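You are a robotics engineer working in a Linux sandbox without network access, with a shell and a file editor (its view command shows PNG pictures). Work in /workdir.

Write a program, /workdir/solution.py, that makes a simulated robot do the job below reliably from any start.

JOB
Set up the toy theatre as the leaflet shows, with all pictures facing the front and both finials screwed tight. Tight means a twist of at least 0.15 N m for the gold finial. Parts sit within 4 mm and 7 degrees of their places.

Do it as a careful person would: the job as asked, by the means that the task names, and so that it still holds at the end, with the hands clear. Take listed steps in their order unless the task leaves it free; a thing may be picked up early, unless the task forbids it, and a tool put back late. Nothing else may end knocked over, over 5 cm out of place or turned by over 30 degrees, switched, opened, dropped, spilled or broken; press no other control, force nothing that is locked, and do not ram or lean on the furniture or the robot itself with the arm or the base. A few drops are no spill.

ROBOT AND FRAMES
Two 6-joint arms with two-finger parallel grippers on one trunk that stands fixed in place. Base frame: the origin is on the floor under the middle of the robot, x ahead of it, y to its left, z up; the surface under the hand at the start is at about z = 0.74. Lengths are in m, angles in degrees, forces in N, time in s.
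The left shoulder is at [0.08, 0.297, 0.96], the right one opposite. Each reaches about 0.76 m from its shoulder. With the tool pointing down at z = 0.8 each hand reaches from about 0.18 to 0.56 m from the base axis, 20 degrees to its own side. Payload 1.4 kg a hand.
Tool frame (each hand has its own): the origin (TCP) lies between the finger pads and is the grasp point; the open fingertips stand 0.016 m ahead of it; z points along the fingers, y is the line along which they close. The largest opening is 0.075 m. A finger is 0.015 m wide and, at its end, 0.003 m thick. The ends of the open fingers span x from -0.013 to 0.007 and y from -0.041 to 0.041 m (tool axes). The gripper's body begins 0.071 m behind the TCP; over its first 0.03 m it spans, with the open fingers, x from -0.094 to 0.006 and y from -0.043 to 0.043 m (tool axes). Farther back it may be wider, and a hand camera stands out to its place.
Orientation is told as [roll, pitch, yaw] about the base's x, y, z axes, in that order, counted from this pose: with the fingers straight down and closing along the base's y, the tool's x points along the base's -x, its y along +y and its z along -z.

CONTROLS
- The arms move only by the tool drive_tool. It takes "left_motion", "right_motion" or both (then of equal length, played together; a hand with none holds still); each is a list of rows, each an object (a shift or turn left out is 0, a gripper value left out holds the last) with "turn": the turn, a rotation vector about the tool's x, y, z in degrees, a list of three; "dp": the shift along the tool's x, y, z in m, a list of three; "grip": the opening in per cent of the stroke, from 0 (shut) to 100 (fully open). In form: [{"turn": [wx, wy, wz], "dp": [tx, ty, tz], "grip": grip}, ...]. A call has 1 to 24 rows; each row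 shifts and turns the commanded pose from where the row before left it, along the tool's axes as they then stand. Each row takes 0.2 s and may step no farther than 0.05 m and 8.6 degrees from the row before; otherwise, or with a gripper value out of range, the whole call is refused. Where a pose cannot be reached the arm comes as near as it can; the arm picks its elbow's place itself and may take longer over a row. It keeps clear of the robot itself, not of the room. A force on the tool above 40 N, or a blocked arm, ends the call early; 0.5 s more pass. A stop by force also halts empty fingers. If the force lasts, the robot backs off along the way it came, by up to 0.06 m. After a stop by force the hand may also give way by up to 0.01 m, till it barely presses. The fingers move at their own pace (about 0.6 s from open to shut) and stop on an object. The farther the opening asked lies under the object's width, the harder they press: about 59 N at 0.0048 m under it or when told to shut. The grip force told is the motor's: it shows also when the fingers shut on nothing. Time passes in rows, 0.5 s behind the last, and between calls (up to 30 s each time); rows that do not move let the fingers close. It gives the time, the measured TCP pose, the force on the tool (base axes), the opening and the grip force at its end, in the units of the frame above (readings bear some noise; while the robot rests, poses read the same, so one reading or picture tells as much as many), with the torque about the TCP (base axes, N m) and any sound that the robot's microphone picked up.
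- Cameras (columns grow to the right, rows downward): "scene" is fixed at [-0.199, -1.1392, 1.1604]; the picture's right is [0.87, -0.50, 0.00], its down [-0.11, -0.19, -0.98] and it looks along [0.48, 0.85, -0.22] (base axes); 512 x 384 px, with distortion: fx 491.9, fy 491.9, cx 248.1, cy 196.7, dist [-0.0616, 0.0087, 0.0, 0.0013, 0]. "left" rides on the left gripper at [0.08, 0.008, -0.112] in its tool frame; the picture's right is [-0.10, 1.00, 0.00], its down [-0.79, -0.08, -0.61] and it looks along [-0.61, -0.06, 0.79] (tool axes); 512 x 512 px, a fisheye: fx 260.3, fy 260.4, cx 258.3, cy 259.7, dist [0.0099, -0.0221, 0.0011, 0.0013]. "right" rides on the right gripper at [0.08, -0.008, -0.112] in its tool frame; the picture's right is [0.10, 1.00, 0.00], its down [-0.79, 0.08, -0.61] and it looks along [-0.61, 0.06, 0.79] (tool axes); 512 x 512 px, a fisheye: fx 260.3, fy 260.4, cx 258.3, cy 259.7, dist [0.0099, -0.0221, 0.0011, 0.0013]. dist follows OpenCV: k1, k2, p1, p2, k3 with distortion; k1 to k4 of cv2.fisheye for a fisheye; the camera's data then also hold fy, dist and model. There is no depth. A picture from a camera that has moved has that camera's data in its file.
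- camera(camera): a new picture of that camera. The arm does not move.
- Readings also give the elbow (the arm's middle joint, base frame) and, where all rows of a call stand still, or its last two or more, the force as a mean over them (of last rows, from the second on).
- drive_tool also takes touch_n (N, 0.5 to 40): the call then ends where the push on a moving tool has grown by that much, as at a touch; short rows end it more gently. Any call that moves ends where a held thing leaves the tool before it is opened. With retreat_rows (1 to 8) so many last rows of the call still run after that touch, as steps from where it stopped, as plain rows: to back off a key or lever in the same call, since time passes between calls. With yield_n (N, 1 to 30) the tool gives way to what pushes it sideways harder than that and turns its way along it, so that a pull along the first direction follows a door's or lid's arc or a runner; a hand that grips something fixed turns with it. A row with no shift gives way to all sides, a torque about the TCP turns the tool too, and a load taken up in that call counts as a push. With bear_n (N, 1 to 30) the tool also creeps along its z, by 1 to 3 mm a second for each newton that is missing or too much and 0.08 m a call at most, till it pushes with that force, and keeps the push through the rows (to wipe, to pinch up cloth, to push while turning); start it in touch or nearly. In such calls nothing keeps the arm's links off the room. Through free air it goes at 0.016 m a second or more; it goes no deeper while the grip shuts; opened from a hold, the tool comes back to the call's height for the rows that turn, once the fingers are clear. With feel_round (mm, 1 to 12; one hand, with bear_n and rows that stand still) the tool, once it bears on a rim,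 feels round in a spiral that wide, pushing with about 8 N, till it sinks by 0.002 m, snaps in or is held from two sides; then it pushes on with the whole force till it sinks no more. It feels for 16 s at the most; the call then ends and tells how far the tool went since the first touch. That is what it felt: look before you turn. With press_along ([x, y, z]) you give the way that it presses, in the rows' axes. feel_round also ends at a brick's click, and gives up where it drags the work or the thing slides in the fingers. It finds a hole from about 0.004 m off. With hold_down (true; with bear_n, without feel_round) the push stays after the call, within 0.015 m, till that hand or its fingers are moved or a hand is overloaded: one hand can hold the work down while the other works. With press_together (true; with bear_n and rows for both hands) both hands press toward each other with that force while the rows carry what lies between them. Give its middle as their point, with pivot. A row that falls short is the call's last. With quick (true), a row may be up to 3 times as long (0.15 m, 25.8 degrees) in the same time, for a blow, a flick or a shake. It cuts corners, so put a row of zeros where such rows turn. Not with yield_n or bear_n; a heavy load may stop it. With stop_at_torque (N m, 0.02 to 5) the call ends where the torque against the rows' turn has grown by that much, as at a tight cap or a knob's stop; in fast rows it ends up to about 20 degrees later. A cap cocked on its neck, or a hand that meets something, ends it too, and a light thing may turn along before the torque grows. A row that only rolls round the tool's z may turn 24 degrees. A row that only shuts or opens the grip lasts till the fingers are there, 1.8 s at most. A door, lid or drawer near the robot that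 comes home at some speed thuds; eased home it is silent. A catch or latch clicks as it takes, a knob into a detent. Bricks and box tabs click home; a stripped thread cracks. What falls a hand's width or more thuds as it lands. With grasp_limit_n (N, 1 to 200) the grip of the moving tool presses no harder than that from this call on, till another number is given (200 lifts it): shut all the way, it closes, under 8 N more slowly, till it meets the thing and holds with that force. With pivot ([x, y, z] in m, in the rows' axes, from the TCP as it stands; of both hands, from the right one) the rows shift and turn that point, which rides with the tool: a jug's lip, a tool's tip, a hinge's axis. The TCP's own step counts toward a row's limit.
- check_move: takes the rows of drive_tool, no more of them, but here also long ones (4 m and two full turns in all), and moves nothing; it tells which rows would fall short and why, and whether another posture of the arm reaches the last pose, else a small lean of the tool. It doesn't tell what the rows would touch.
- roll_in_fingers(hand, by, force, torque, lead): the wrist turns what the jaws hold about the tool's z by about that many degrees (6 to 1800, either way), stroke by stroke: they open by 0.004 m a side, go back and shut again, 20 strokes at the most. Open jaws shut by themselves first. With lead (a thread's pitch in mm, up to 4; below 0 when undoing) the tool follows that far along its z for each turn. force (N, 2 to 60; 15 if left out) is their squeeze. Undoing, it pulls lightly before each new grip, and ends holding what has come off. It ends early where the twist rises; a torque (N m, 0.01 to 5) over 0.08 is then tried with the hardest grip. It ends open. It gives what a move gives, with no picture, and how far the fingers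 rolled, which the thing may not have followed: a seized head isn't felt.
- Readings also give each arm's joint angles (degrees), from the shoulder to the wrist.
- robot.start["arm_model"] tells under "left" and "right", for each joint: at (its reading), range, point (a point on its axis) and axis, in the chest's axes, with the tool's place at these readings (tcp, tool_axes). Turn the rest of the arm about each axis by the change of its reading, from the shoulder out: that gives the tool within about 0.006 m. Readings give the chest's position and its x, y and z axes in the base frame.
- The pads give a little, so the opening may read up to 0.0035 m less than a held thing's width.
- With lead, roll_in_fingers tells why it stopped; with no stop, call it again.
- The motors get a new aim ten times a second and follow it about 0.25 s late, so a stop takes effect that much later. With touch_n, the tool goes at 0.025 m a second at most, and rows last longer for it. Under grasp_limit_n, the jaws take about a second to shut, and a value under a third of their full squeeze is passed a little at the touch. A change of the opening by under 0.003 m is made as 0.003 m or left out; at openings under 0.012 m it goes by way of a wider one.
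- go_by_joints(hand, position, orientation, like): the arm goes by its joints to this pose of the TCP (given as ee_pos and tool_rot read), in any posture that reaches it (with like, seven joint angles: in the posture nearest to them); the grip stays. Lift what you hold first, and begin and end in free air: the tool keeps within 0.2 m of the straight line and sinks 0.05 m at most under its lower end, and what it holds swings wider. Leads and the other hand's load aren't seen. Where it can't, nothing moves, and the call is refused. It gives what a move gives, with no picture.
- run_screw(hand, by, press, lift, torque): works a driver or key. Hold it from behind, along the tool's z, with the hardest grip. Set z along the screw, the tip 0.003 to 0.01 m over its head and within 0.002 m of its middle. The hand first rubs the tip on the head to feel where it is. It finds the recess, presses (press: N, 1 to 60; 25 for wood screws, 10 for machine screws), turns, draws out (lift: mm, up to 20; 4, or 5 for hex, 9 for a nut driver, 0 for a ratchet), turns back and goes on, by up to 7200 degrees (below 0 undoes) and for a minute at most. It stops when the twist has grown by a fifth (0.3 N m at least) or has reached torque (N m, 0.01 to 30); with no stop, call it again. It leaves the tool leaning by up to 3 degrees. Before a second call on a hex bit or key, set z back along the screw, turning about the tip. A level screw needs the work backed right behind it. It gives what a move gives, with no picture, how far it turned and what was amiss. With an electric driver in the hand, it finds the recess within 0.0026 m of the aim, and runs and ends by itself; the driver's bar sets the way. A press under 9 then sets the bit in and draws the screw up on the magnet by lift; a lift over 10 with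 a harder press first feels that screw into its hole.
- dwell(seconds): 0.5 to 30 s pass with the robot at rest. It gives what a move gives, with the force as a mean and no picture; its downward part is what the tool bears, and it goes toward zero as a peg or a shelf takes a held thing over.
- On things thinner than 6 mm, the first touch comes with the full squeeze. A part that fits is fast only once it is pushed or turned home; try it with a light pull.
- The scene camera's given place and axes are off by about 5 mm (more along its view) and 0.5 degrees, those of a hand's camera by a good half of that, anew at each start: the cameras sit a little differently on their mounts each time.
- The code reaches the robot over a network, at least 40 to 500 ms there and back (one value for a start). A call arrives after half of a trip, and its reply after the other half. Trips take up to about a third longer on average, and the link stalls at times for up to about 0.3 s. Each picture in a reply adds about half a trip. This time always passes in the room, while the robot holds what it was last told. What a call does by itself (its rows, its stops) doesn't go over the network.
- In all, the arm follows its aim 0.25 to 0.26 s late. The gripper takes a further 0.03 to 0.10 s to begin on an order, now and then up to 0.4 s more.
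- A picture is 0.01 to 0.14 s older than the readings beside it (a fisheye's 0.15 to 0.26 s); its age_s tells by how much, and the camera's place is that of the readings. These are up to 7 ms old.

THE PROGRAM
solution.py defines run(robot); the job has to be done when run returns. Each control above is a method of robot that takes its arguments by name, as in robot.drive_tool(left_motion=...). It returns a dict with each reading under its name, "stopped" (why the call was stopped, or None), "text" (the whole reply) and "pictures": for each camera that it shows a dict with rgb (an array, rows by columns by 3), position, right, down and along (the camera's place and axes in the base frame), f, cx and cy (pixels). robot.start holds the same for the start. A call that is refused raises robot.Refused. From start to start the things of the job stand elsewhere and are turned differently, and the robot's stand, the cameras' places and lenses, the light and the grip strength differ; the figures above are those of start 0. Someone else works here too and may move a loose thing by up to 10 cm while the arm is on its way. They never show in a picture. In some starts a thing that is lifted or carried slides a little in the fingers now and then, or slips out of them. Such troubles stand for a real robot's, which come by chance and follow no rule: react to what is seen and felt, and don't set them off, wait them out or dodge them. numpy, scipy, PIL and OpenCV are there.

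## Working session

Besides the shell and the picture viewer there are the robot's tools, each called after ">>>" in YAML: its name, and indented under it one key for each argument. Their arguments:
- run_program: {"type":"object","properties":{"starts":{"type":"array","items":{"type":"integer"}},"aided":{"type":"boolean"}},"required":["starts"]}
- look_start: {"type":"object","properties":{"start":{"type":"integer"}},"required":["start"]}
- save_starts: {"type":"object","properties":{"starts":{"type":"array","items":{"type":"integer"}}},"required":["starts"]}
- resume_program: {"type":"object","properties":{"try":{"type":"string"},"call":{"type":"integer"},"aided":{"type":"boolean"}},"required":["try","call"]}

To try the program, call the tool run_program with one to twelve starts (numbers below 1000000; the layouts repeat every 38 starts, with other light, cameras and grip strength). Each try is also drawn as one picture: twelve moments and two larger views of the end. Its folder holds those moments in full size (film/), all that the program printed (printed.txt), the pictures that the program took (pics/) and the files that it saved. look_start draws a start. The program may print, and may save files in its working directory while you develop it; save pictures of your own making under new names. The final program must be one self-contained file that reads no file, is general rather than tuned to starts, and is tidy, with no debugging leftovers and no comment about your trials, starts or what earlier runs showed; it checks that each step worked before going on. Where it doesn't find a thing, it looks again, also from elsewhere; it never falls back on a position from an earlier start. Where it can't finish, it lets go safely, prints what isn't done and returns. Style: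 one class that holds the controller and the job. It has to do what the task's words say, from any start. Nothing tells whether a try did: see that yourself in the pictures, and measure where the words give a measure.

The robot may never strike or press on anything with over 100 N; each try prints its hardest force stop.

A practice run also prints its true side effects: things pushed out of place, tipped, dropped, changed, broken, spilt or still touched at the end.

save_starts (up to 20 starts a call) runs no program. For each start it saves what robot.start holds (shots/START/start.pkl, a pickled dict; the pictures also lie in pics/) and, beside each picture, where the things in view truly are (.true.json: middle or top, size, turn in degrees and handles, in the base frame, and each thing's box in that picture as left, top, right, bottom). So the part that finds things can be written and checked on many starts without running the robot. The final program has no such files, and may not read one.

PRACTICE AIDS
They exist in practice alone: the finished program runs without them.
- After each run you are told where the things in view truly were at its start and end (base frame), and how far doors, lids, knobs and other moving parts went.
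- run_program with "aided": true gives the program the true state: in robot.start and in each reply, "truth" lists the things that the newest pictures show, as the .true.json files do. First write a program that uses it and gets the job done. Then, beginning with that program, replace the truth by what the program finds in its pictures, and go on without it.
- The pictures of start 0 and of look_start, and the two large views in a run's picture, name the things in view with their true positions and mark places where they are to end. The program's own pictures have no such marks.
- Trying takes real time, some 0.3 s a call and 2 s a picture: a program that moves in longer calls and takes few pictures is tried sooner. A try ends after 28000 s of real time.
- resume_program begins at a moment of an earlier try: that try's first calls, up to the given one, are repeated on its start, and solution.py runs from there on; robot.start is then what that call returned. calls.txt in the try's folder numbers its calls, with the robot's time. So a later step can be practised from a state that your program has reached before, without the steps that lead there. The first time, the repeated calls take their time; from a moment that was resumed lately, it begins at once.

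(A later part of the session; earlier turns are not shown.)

```bash
cd /workdir && wc -l dev/*.py && cat dev/job.py | sed -n 1,520p
```

```text
   202 dev/arm.py
    98 dev/base.py
    23 dev/dbg.py
   147 dev/find.py
   111 dev/harness.py
  1070 dev/job.py
   144 dev/kit.py
    50 dev/mfit.py
    32 dev/off.py
   125 dev/plan.py
    34 dev/quick.py
    21 dev/replay.py
   410 dev/see.py
     9 dev/truth.py
    50 dev/vis.py
  2526 total
from plan import *


# ---------------------------------------------------------------- the controller and the job

DETOUR_COST = 2.0  # of a handover, and at least of any other extra move
FAIR_COST = 6.0  # a dearer plan is worth rearranging things for
FIRM_TWIST, ENOUGH_TWIST = 0.27, 0.2  # N m on a finial
FINIAL_OPENING = 0.036
THREAD_HEIGHT = 5.8 * MM  # how far a finial runs down its stud
SURVEYS = (  # stretches of the board and the table round it (x, y in mm): where things usually lie, then the rest
    (((-190, 60), (-420, -160)), ((-20, 190), (-420, -160)), ((-200, 150), (-200, 100))),
    (((-200, 30), (-200, 150)), ((-200, 150), (120, 420)), ((-150, 200), (-520, -300))),
    (((60, 200), (-200, 200)), ((-200, 150), (-420, -100)), ((-200, 150), (0, 350))),
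)


class TheatreBuilder:
    def __init__(self, robot):
        self.robot = robot
        self.chance = np.random.default_rng(0)
        self.hands = [make_hand(name, robot.start) for name in ('left', 'right')]
        self.left, self.right = self.hands
        self.board = frame('board', None, pose((0.6, 0, TABLE_HEIGHT + 24 * MM)), board_model())
        self.stage = frame('stage', self.board, pose(), stage_model())
        self.table = frame('table', self.board, pose(), table_model())
        self.parts = make_parts()
        self.setbacks = (RuntimeError, robot.Refused)
        self.optics = {}

    def other(self, hand):
        return self.right if hand is self.left else self.left

    def holder(self, part):
        return next((hand for hand in self.hands if hand.held is part), None)

    def nodes(self):
        return [self.board, self.stage, self.table] + [part for part in self.parts if part.parent is not None]

    # ------------------------------------------------------------ moving

    def call(self, control, **arguments):
        reply = getattr(self.robot, control)(**arguments)
        for hand in self.hands:
            take_readings(hand, reply)
        return reply

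    def drive(self, hand, aims, **options):
        """Commands the hand through these poses; says whether it stopped short, which only an option may make it do."""
        rows = []
        for aim in aims:
            whole = twist_to(hand.aim, aim)
            for left in range(int(max(length(whole[:3]) / 0.048, length(whole[3:]) / (8.5 * DEG))) + 1, 0, -1):
                step = twist_to(hand.aim, aim) / left
                shift, turn = step[:3].round(4), (step[3:] / DEG).round(2)
                rows.append({'dp': shift.tolist(), 'turn': turn.tolist()})
                hand.aim = nudge(hand.aim, np.r_[shift, turn * DEG])
        for start in range(0, len(rows), 24):
            reply = self.call('drive_tool', **{hand.name + '_motion': rows[start:start + 24]}, **options)
            if reply['stopped']:
                hand.aim = hand.read
                if not options:
                    raise RuntimeError(reply['stopped'])
                return True
        return False

    def glide(self, hand, aim, step):
        """Moves the command along a straight line and lets the arm settle."""
        twist = twist_to(hand.aim, aim)
        count = int(max(length(twist[:3]) / step, length(twist[3:]) / (step * 4))) + 1
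        self.drive(hand, nudge(hand.aim, np.r_[1:count + 1, count][:, None] / count * twist))

    def move(self, hand, goal, step=0.006):
        """Moves the tool along a straight line to a true pose, leading each joint by its friction."""
        joints, lags = joints_for(hand, goal)[0], lags_of(hand)
        pace = np.clip((joints - hand.joints) / (0.15 * DEG), -1, 1)
        self.glide(hand, to_links(hand, joints + pace * JOINT_LAGS + (1 - np.abs(pace)) * lags).tool, step)

    def settle(self, hand, goal):
        """Moves the tool a short way to a true pose, and makes up for it if it comes to rest beside that."""
        aim = goal
        for _ in range(3):
            miss = goal[:3, 3] - hand.tool.pose[:3, 3]
            if length(miss) < 1.5 * MM:
                break
            self.move(hand, aim, 0.004)
            aim = shifted(aim, 0.7 * np.clip(goal[:3, 3] - hand.tool.pose[:3, 3], -3 * MM, 3 * MM))

    def sweep(self, hand, tools, **options):
        """Moves the tool through true poses that lie close together; says whether it stopped short."""
        joints = joints_for(hand, tools)[0]
        pace = np.clip(np.diff(joints, axis=0, prepend=hand.joints[None]) / (0.15 * DEG), -1, 1)
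        aims = to_links(hand, joints + pace * JOINT_LAGS).tool
        return self.drive(hand, [*aims, aims[-1], aims[-1]], **options)

    def set_opening(self, hand, opening):
        self.call('drive_tool', **{hand.name + '_motion': [{'grip': float(np.clip(opening / 0.075, 0, 1) * 100)}]})

    def room(self, without=()):
        """What the arms have to keep clear of."""
        skin = np.concatenate([apply(world(node), node.model.skin) for node in self.nodes()
                               if node not in (self.table, self.left.held, self.right.held, *without)])
        return Thing(board=self.board.pose, table=world(self.table),
                     things=cKDTree(skin[skin[:, 2] > TABLE_HEIGHT + 5 * MM], balanced_tree=False))

    def balls(self, hand):
        """Balls that fill the gripper and what it holds."""
        return gripper_balls(hand.opening, apply(inverse(hand.tool.pose) @ world(hand.held), hand.held.model.skin)
                             if hand.held else ())

    def body(self, hand):
        return arm_balls(hand, hand.joints[None], hand.tool.pose[None], self.balls(hand))

    def crossing(self, hand, tools):
        """How far the hand would reach across the other one at these poses."""
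        return hand.side * (self.other(hand).tool.pose[1, 3] - tools[..., 1, 3])

    def route(self, hand, goal):
        """Joint angles along a free way to the true pose; None if there is none."""
        room, gripper, other = self.room(), self.balls(hand), self.body(self.other(hand))
        ends = np.array([hand.joints, joints_for(hand, goal)[0]])
        tips = true_tool(hand, ends)[:, :3, 3]

        def gaps(joints):
            balls = arm_balls(hand, joints, true_tool(hand, joints), gripper)
            return np.minimum(gaps_in(room, *balls), gaps_between(*balls, other) - 0.012)

        end_gaps = gaps(ends)

        def free(joints):
            near = end_gaps + 0.3 * cdist(true_tool(hand, joints)[:, :3, 3], tips) - 1.5 * MM
            return gaps(joints) > np.minimum(0.02, near.min(1))

        def between(first, second):
            return np.linspace(first, second, int(length((second - first) * JOINT_LEVERS) / 0.01) + 3)

        stops = ends
        blocked = set()
        for wander in (0, 0.05, 0.08, 0.12, 0.16):
            if wander:
                tools = true_tool(hand, ends[0] + np.clip(self.chance.uniform(-0.3, 1.3, (150, 1)), 0, 1) * (ends[1] - ends[0]))
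                tools = nudge(tools, np.c_[np.zeros((150, 3)), self.chance.normal(0, 3 * wander, (150, 3))])
                tools[:, :3, 3] += self.chance.normal((-0.3, 0, 1), 0.7, (150, 3)) * wander
                joints, spare = joints_for(hand, tools)
                joints = joints[spare > 3 * DEG][:50]
                stops = np.r_[stops, joints[free(joints)]] if len(joints) else stops
            costs = cdist(stops * JOINT_LEVERS, stops * JOINT_LEVERS) + 0.03
            for first, second in blocked:
                costs[first, second] = costs[second, first] = 0
            for _ in range(60):
                way, before = [1], dijkstra(costs, indices=0, return_predecessors=True)[1]
                while way[0] > 0:
                    way.insert(0, before[way[0]])
                if way[0] < 0:
                    break
                legs = [(first, second, between(stops[first], stops[second])) for first, second in zip(way, way[1:])]
                closed = next(((first, second) for first, second, joints in legs
                               if not (free(joints[1::4]).all() and free(joints).all())), None)
                if closed is None:
                    return np.concatenate([joints for _, _, joints in legs])
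                blocked.add(closed)
                costs[closed] = costs[closed[::-1]] = 0

    def travel(self, hand, goal):
        """Takes the tool round all known things to a true pose; says whether it got there."""
        way = self.route(hand, goal)
        if way is None:
            return False
        steps = twist_to(*(to_links(hand, joints).tool for joints in (way[:-1], way[1:])))
        rows = np.r_[0, np.cumsum(np.max([length(steps[:, :3]) / 0.04, length(steps[:, 3:]) / (7.5 * DEG),
                                          np.abs(np.diff(way, axis=0)).max(1) / (9 * DEG)], 0) + 1e-9)]
        count = int(rows[-1]) + 3
        pace = np.minimum(1, 0.38 * np.minimum(np.arange(count) + 1, count - np.arange(count)))
        joints = np.array([np.interp(np.cumsum(pace) / pace.sum() * rows[-1], rows, angles) for angles in way.T]).T
        self.drive(hand, to_links(hand, joints).tool)
        return True

    # ------------------------------------------------------------ looking

    def view_of(self, hand, picture):
        blinds = [node for each in self.hands for node in (each.tool, *each.fingers)]
        self.optics[hand.name] = view = make_view(picture, hand.eye, blinds)
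        view.hand = hand
        return view

    def snap(self, hand):
        return self.view_of(hand, self.robot.camera(camera=hand.name)['pictures'][hand.name])

    def align(self, views, loose=(), stage_doubt=(0.5, 0.2)):
        """Fits the hands that took the views, the stage and the loose nodes (node, uncertainty) to the pictures.

        The result tells whether the pictures bore the fit out; if not, nothing is changed."""
        free = [(view.hand.tool, tool_doubt(view.hand)) for view in views] + [(self.stage, spread_flat(*stage_doubt)), *loose]
        before = [node.pose for node, _ in free]
        wanted = [self.board, self.stage] + [node for node, _ in loose if node is not self.board]
        result = fit(views, self.nodes(), wanted, free)
        result.good = all(count > 80 and share > 0.45 for count, share in result.by_view)
        if not result.good:
            for (node, _), place in zip(free, before):
                node.pose = place
            return result
        for k, view in enumerate(views):
            own = slice(6 * k, 6 * k + 6)
            learn_errors(view.hand, free[k][1], result.values[own], result.covariance[own, own])
        return result

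    def keep(self, view):
        """The view as it stays when the hands move on."""
        return Thing(**{**vars(view), 'eye': frozen(view.eye), 'blinds': [frozen(node) for node in view.blinds]})

    def aim(self, hand, points, distance, elevation, apart=(), avoid=()):
        """Takes the hand to where its camera sees the points from about this distance and elevation.

        It prefers directions that differ from those of the cameras 'apart', and leaves room for the arms 'avoid'."""
        target = points.mean(0)
        azimuths, slopes, rolls, ups, sides = self.chance.uniform((-150, 15, -70, 8, -25), (150, 85, 70, 42, 25), (9000, 5)).T * DEG
        ranges = distance * (1 + self.chance.random(len(slopes)) ** 2)
        sights = spin(azimuths[:, None] * Z) @ spin(slopes[:, None] * Y)
        cameras = pose(target - ranges[:, None] * sights[:, :, 0], sights @ spin(rolls[:, None] * X)
                       @ spin(sides[:, None] * Z - ups[:, None] * Y) @ np.c_[Y, Z, X])
        tools = cameras @ inverse(hand.eye.pose)
        joints, spare = joints_for(hand, tools)
        costs = (((slopes - elevation) / (25 * DEG)) ** 2 + (np.hypot(ups - 22 * DEG, sides) / (25 * DEG)) ** 2
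                 + 0.3 * np.abs(rolls) + 4 * np.log(ranges / distance) + 1.5 * length((joints - hand.joints) * JOINT_LEVERS)
                 + 30 * np.maximum(self.crossing(hand, tools), 0))
        for place in apart:
            costs += 2.5 * np.exp(-(length(sights[:, :, 0] - unit(target - place)) / 0.6) ** 2)
        order = np.argsort(costs)
        order = order[spare[order] > 5 * DEG]
        room, gripper, resting_at, offers = self.room(), self.balls(hand), hand.tool.pose, []
        lens = self.optics[hand.name]
        for some in np.split(order, range(30, len(order), 30)):
            if len(some) == 0 or len(offers) > 2 and costs[some[0]] > sorted(offers)[0][0]:
                break
            balls = arm_balls(hand, joints[some], tools[some], gripper)
            gaps = np.min([gaps_in(room, *balls)] + [gaps_between(*balls, arm) - 0.025
                                                      for arm in (self.body(self.other(hand)), *avoid)], 0)
            for k in some[gaps > 0.024]:
                hand.tool.pose = tools[k]
                pixels = project(lens, points)
                depths = look_along(lens, pixels, self.nodes())[2]
                seen = in_picture(lens, pixels, 15) & (depths > length(points - cameras[k, :3, 3]) - 0.025)
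                offers.append((costs[k] + 6 * (1 - seen.mean()), k))
        hand.tool.pose = resting_at
        return any(self.travel(hand, tools[k]) for _, k in sorted(offers)[:3])

    def look(self, hands, loose=()):
        """Takes pictures and fits the scene to them; a fit that fails is tried again with more doubt."""
        for stage_doubt in ((0.5, 0.2), (3.5, 1.2), (8, 3), (20, 8)):
            views = [self.snap(hand) for hand in hands]
            result = self.align(views, loose, stage_doubt)
            if result.good:
                break
            for hand in hands:
                hand.doubts = hand.doubts + np.diag(ERROR_SIZES ** 2) / 4
        result.views = [self.keep(view) for view in views]
        if result.good and not shows(result, self.stage):
            self.refit(self.stage, result, world(self.stage), spread_flat(15, 8), 0.25)
        return result

    def refit(self, node, result, guess, doubt, margin):
        """Fits the node alone to the result's views from this pose on; it stays there if it shows better by the margin."""
        name, before, node.pose = node.name, node.pose, inverse(world(node.parent)) @ guess
        trial = fit(result.views, self.nodes(), [node], [(node, doubt)])
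        if trial.share[name] > result.share[name] + margin and trial.count[name] > 0.7 * result.count[name]:
            result.share[name], result.count[name] = trial.share[name], trial.count[name]
        else:
            node.pose = before

    # ------------------------------------------------------------ finding things

    def board_in(self, view, hints):
        """The board's pose in the axes of the tool that took the view; None if the view doesn't show it."""
< truncated lines 291-297 >
...              for doubt in (2, 1, 0.5):
                    free = [(tool, min(doubt, 1) * tool_doubt(view.hand)), (self.board, doubt * spread_flat(12, 2.5))]
                    result = fit([view], self.nodes(), [self.board, self.stage], free)
                if result.share['stage'] > 0.5 and result.share['board'] > 0.45:
                    offers.append((result.by_view[0][1], inverse(tool.pose) @ self.board.pose))
        return max(offers, key=lambda offer: offer[0])[1]

    def lock_on_board(self, views):
        """Finds the board in each view, and lets the hands share what they disagree by; returns how many saw it."""
        def level(values):
            return pose((*values[:2], self.board.pose[2, 3]), spin(values[2] * Z))

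        def errors(values):
            return [np.linalg.solve(tool_doubt(hand), twist_to(hand.tool.pose, level(values) @ inverse(place)))
                    for hand, place in seen.values()]

        seen, hints = {}, []
        for view in (*views, views[0]):
            place = None if view.hand.name in seen else self.board_in(view, hints)
            if place is not None:
                seen[view.hand.name] = view.hand, place
                values = least_squares(lambda values: np.concatenate(errors(values)), (0.45, 0, 0)).x
                hints = [level(values + (0, 0, turn * DEG)) for turn in (0, -5, 5)]
        if seen:
            for (hand, _), error in zip(seen.values(), errors(values)):
                learn_errors(hand, tool_doubt(hand), error, 0.1 * np.eye(6))
                hand.tool.pose = true_tool(hand, hand.joints)
            self.board.pose = level(values)
        return len(seen)

    def find_board(self):
        """Finds the board in the first pictures, or else in new ones; the table stays where it is from then on."""
        views = [self.view_of(hand, self.robot.start['pictures'][hand.name]) for hand in self.hands]
        for view in views:
            fit([view], view.hand.fingers, view.hand.fingers, [(view.eye, spread(3, 0.3))])
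        if self.lock_on_board(views) < 2:
            self.seek_board()
        self.table.parent, self.table.pose = None, self.board.pose

    def seek_board(self):
        """Looks for the board with both hands from above."""
        counts = []
        for x, y in ((0.33, 0.2), (0.38, 0.14), (0.27, 0.3)):
            for hand in self.hands:
                self.shut_idle(hand)
                self.travel(hand, pose((x, y * hand.side, TABLE_HEIGHT + 0.26), spin(-15 * DEG * Y) @ TOOL_DOWN))
            counts.append(self.lock_on_board([self.snap(hand) for hand in self.hands]))
            if counts[-1] == 2:
                return
        if not any(counts):
            raise RuntimeError("the board with the stage isn't found")

    def locate(self, parts, views):
        """Puts these parts where the views show them; returns those that they don't show."""
        usual = [(part, self.board.pose @ home) for part in parts for home in part.homes]
        last = [(part.guide, world(part)) for part in parts if part.parent is not None]
        for part in parts:
            part.parent = None
        known, missing = self.nodes(), list(parts)
        backs = [backdrop(view, known) for view in views]
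        offers = [(*weigh(views, known, part.model, place), part) for part, place in usual]
        for first in {id(part.guide): part for part in parts}.values():
            seen = [weigh(views, known, guide, place) for guide, place in last if guide is first.guide]
            for _, place in seen + sightings(backs, known, first.guide, first.ups)[:8]:
                offers += [(*reading, part) for part in parts if part.guide is first.guide
                           for reading in readings_of(views, known, part, place)]
        while offers:
            score, place, part = max(offers, key=lambda offer: offer[0])
            if score < 0.8:
                break
            if part.kind == 'finial' and place[2, 2] > 0.9:
                place = pose(place[:3, 3])
            part.parent = self.board if over_board(apply(inverse(self.board.pose) @ place, part.model.middle), 0) else self.table
            part.pose = inverse(part.parent.pose) @ place
            missing.remove(part)
            offers = [(*weigh(views, self.nodes(), other.model, there), other)
                      if worth > 0.55 and length(there[:3, 3] - place[:3, 3]) < part.model.radius + other.model.radius
                      else (worth, there, other) for worth, there, other in offers
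                      if other is not part and not clash(part, place, other, there)]
        return missing

    def scan(self, xs, ys, apart):
        """A view of this stretch of the board (mm) from another side than the views 'apart'; or none."""
        points = apply(self.board.pose, np.mgrid[xs[0]:xs[1]:5j, ys[0]:ys[1]:5j, -15:0:1j].reshape(3, -1).T * MM)
        for hand in sorted(self.hands, key=lambda hand: (hand.held is not None, hand.side * (-100 - np.mean(ys)))):
            self.shut_idle(hand)
            if self.aim(hand, points, 0.3, 65 * DEG, [view.eye.pose[:3, 3] for view in apart]):
                result = self.look([hand])
                return result.views if result.good else []
        return []

    def search(self, parts, near=()):
        """Finds these parts: it looks round the points 'near', and at more and more of the table."""
        views = []
        first = [(around(x, 110), around(y, 110)) for x, y, _ in apply(inverse(self.board.pose), np.reshape(near, (-1, 3))) / MM]
        for stretches in ((*first, *SURVEYS[0]), (*first, *SURVEYS[1]), SURVEYS[2]):
            for xs, ys in stretches:
                views += self.scan(xs, ys, views)
            if not views:
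                self.seek_board()
                continue
            parts = self.locate(parts, views)
            if not parts:
                break

    def scattered(self):
        """The parts that are still to be installed and don't stand in racks."""
        return [part for part in self.parts if part.kind != 'cutout' and not part.done]

    # ------------------------------------------------------------ choosing holds

    def target(self, part):
        """The part's place on the stage; for a part that other parts bear, as these stand."""
        strays = np.array([apply(bearer.pose @ inverse(bearer.place) @ part.place, foot) - apply(part.place, foot)
                           for bearer, foot in zip(part.bearers, part.feet) if bearer.parent is self.stage] or [0 * Z])
        slant = (strays[-1, 0] - strays[0, 0]) / 0.2
        return world(self.stage) @ shifted(part.place, strays.mean(0) * (1, 1, 0)) @ turned(slant * Z)

    def stroke(self, hand, part, grip):
        """The longest clockwise turn, in steps, through which the hand can take the finial on its stud with this grip."""
        turns = turned(-np.arange(0, 720, 6)[:, None] * DEG * Z)
        tools = self.target(part) @ turns @ grip
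        joints, spare = joints_for(hand, tools)
        free = (spare > 4 * DEG) & (joints_for(hand, shifted(tools, 0.025 * Z))[1] > 2 * DEG)
        balls = arm_balls(hand, joints[free], tools[free], gripper_balls(FINIAL_OPENING))
        free[free] = gaps_in(self.room([part]), *balls, 4 * MM) > 1.5 * MM
        runs = ndimage.label(free)[0]
        return turns[free & (runs == np.bincount(runs, free).argmax())]

    def goal_costs(self, hand, part, grips):
        place = self.target(part)
        slants = np.arccos(np.clip(-(place @ grips.poses)[:, 2, 2], -1, 1))
        if part.kind != 'finial':
            return grip_costs(hand, part, grips, place, self.room([part]), 4.5 * MM) + (slants / (50 * DEG)) ** 2
        _, firsts, kinds = np.unique(np.round(grips.poses[:, 2, :3], 2), return_index=True, return_inverse=True, axis=0)
        steps = np.array([len(self.stroke(hand, part, grip)) for grip in grips.poses[firsts]])[kinds.ravel()]
        return np.where((steps > 12) & (slants < 50 * DEG), grips.costs + 50 / (steps + 1) + (slants / (25 * DEG)) ** 2, np.inf)

    def source_costs(self, hand, part, grips):
        """What each grip costs where the part lies, and its skew: a long part that lies loose rolls into line as the fingers shut."""
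        loose = part.kind in ('post', 'arch') and world(part)[2, 2] < 0.93
        angles = np.array([0, -12, 12, -24, 24] if loose else [0]) * DEG
        rolls = turned(np.outer(angles, Z if part.kind == 'post' else Y))
        skews, room = pose(grips.middles) @ rolls[:, None] @ pose(-grips.middles), self.room([part])
        costs = np.array([grip_costs(hand, part, grips, world(part), room, 7 * MM, skew)
                          + np.where(grips.rolls | (angle == 0), (angle / (18 * DEG)) ** 2, np.inf) for skew, angle in zip(skews, angles)])
        return costs.min(0), skews[costs.argmin(0), np.arange(len(grips.costs))]

    def meeting(self, part, giver, taker):
        """A pose in the air at which the part can pass from one hold to the other; None if there is none."""
        if part.kind == 'finial' or not holds_agree(giver, taker, part.model):
            return None
        axes = Rotation.random(12000, random_state=self.chance).as_matrix()
        spot = np.array([min(0.36, self.board.pose[0, 3] - 0.12), self.board.pose[1, 3] / 2, TABLE_HEIGHT + 0.13])
        strays = self.chance.normal((0, 0, 0.03), (0.04, 0.06, 0.04), (len(axes), 3))
        places = pose(spot + strays - axes @ (giver.pose[:3, 3] + taker.pose[:3, 3]) / 2, axes)
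        costs = length(strays) / 0.1
        for hold in (giver, taker):
            spare = to_joints(hold.hand, places @ hold.pose)[1]
            costs += np.where(spare > 10 * DEG, 3 * np.exp(-np.abs(spare) / (15 * DEG)), np.inf)
        room = self.room([part])
        for k in np.argsort(costs)[:min(25, np.isfinite(costs).sum())]:
            arms, gaps = [], []
            for hold in (giver, taker):
                tools = places[k] @ hold.pose @ pose(np.array([0 * Z, -0.05 * Z]))
                joints, spare = joints_for(hold.hand, tools)
                load = apply(inverse(hold.pose), part.model.skin)
                gaps += [gaps_in(room, *arm_balls(hold.hand, joints, tools, gripper_balls(hold.width + 0.02, load))) - 0.02,
                         spare - 5 * DEG]
                arms.append(arm_balls(hold.hand, joints, tools, PALM_BALLS))
            if np.min(gaps) > 0 and min(gaps_between(*arms[0], arms[1]).min(), gaps_between(*arms[1], arms[0]).min()) > 0.015:
                return places[k]

    def plan(self, part):
        """The cheapest chain of holds that takes the part to the stage, and the poses at which it changes hands."""
        grips = part.grips
        ends = {hand.name: self.goal_costs(hand, part, grips) for hand in self.hands}
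        firsts = []
        for hand in self.hands:
            if hand.held is part:
                now = Thing(poses=inverse(part.pose)[None], widths=np.array([hand.width]), costs=np.zeros(1))
                firsts.append((shortlist(hand, now, now.costs, 1)[0], 0, self.goal_costs(hand, part, now)[0]))
            elif part is not self.other(hand).held:
                costs, skews = self.source_costs(hand, part, grips)
                for hold in shortlist(hand, grips, costs, 10) + shortlist(hand, grips, costs + ends[hand.name], 2):
                    hold.skew = skews[hold.index]
                    firsts.append((hold, costs[hold.index], ends[hand.name][hold.index] - grips.costs[hold.index]))
        lasts = {hand.name: shortlist(hand, grips, ends[hand.name], 12) for hand in self.hands}
        middles = {hand.name: shortlist(hand, grips, grips.costs + self.chance.random(len(grips.costs)), 40) for hand in self.hands}
        chains = []
        for first, cost, rest in firsts:
            own, other = first.hand.name, self.other(first.hand).name
            chains.append((cost + rest, [first]))
            chains += [(cost + DETOUR_COST + ends[other][last.index], [first, last]) for last in lasts[other]]
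            chains += [(cost + 2 * DETOUR_COST + grips.costs[middle.index] + ends[own][last.index], [first, middle, last])
                       for middle in middles[other] for last in lasts[own][:4]]
        meetings = {}
        for cost, holds in sorted(chains, key=lambda chain: chain[0]):
            if cost == np.inf:
                break
            for giver, taker in zip(holds, holds[1:]):
                if (id(giver), id(taker)) not in meetings:
                    meetings[id(giver), id(taker)] = self.meeting(part, giver, taker)
                taker.meeting = meetings[id(giver), id(taker)]
                if taker.meeting is None:
                    break
            else:
                return cost, holds
        return np.inf, []

    def outlook(self, part):
        """What the part will cost to install once the parts before it stand on the stage."""
        with supposing(*[(each, self.stage, each.place) for each in self.parts[:self.parts.index(part)]
                         if each.parent is not self.stage and not each.kind == part.kind == 'finial']):
            return self.plan(part)[0]

    def free_spots(self, part, ups):
        """Poses in which the part can rest on the board, clear of other things; those near its place come first."""
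        spots = pose(self.chance.uniform((-0.17, -0.36, -0.018), (0.12, 0.36, -0.018), (9000, 3)),
                     spin(self.chance.integers(12, size=(9000, 1)) * 30 * DEG * Z))
        spots = spots @ np.resize([resting(part.model, up) for up in ups], spots.shape)
        skins = apply(spots, part.model.skin[thin_out(part.model.skin, 0.01)])
        inside = over_board(skins, 5 * MM).all(1)
        gaps = self.room([part]).things.query(apply(self.board.pose, skins[inside]), distance_upper_bound=0.1)[0].min(1)
        spots = spots[inside][gaps > 9 * MM]
        spots = spots[np.argsort(length(spots[:, :2, 3] - part.place[:2, 3]) - 6 * np.minimum(gaps[gaps > 9 * MM], 0.035))]
        sides = spots[:, :3, 0] * (part.kind != 'finial')
        return self.board.pose @ spots[thin_out(np.c_[spots[:, :2, 3] / 0.04, sides], 1)]

    def shelf(self, part):
        """The best way to put the part aside: what that and installing it from there cost, the hold and the spot."""
        offers, room, spots = [], self.room([part]), self.free_spots(part, part.rests)[:60]
        for hand in self.hands:
            takes, skews = self.source_costs(hand, part, part.grips)
            some = np.argsort(takes)[:min(400, np.isfinite(takes).sum())]
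            grips = Thing(poses=part.grips.poses[some], widths=part.grips.widths[some], costs=takes[some])
            for spot in spots if len(some) else ():
                costs = grip_costs(hand, part, grips, spot, room, 7 * MM)
                if costs.min() < np.inf:
                    hold = shortlist(hand, grips, costs, 1)[0]
                    hold.skew = skews[some[hold.index]]
```

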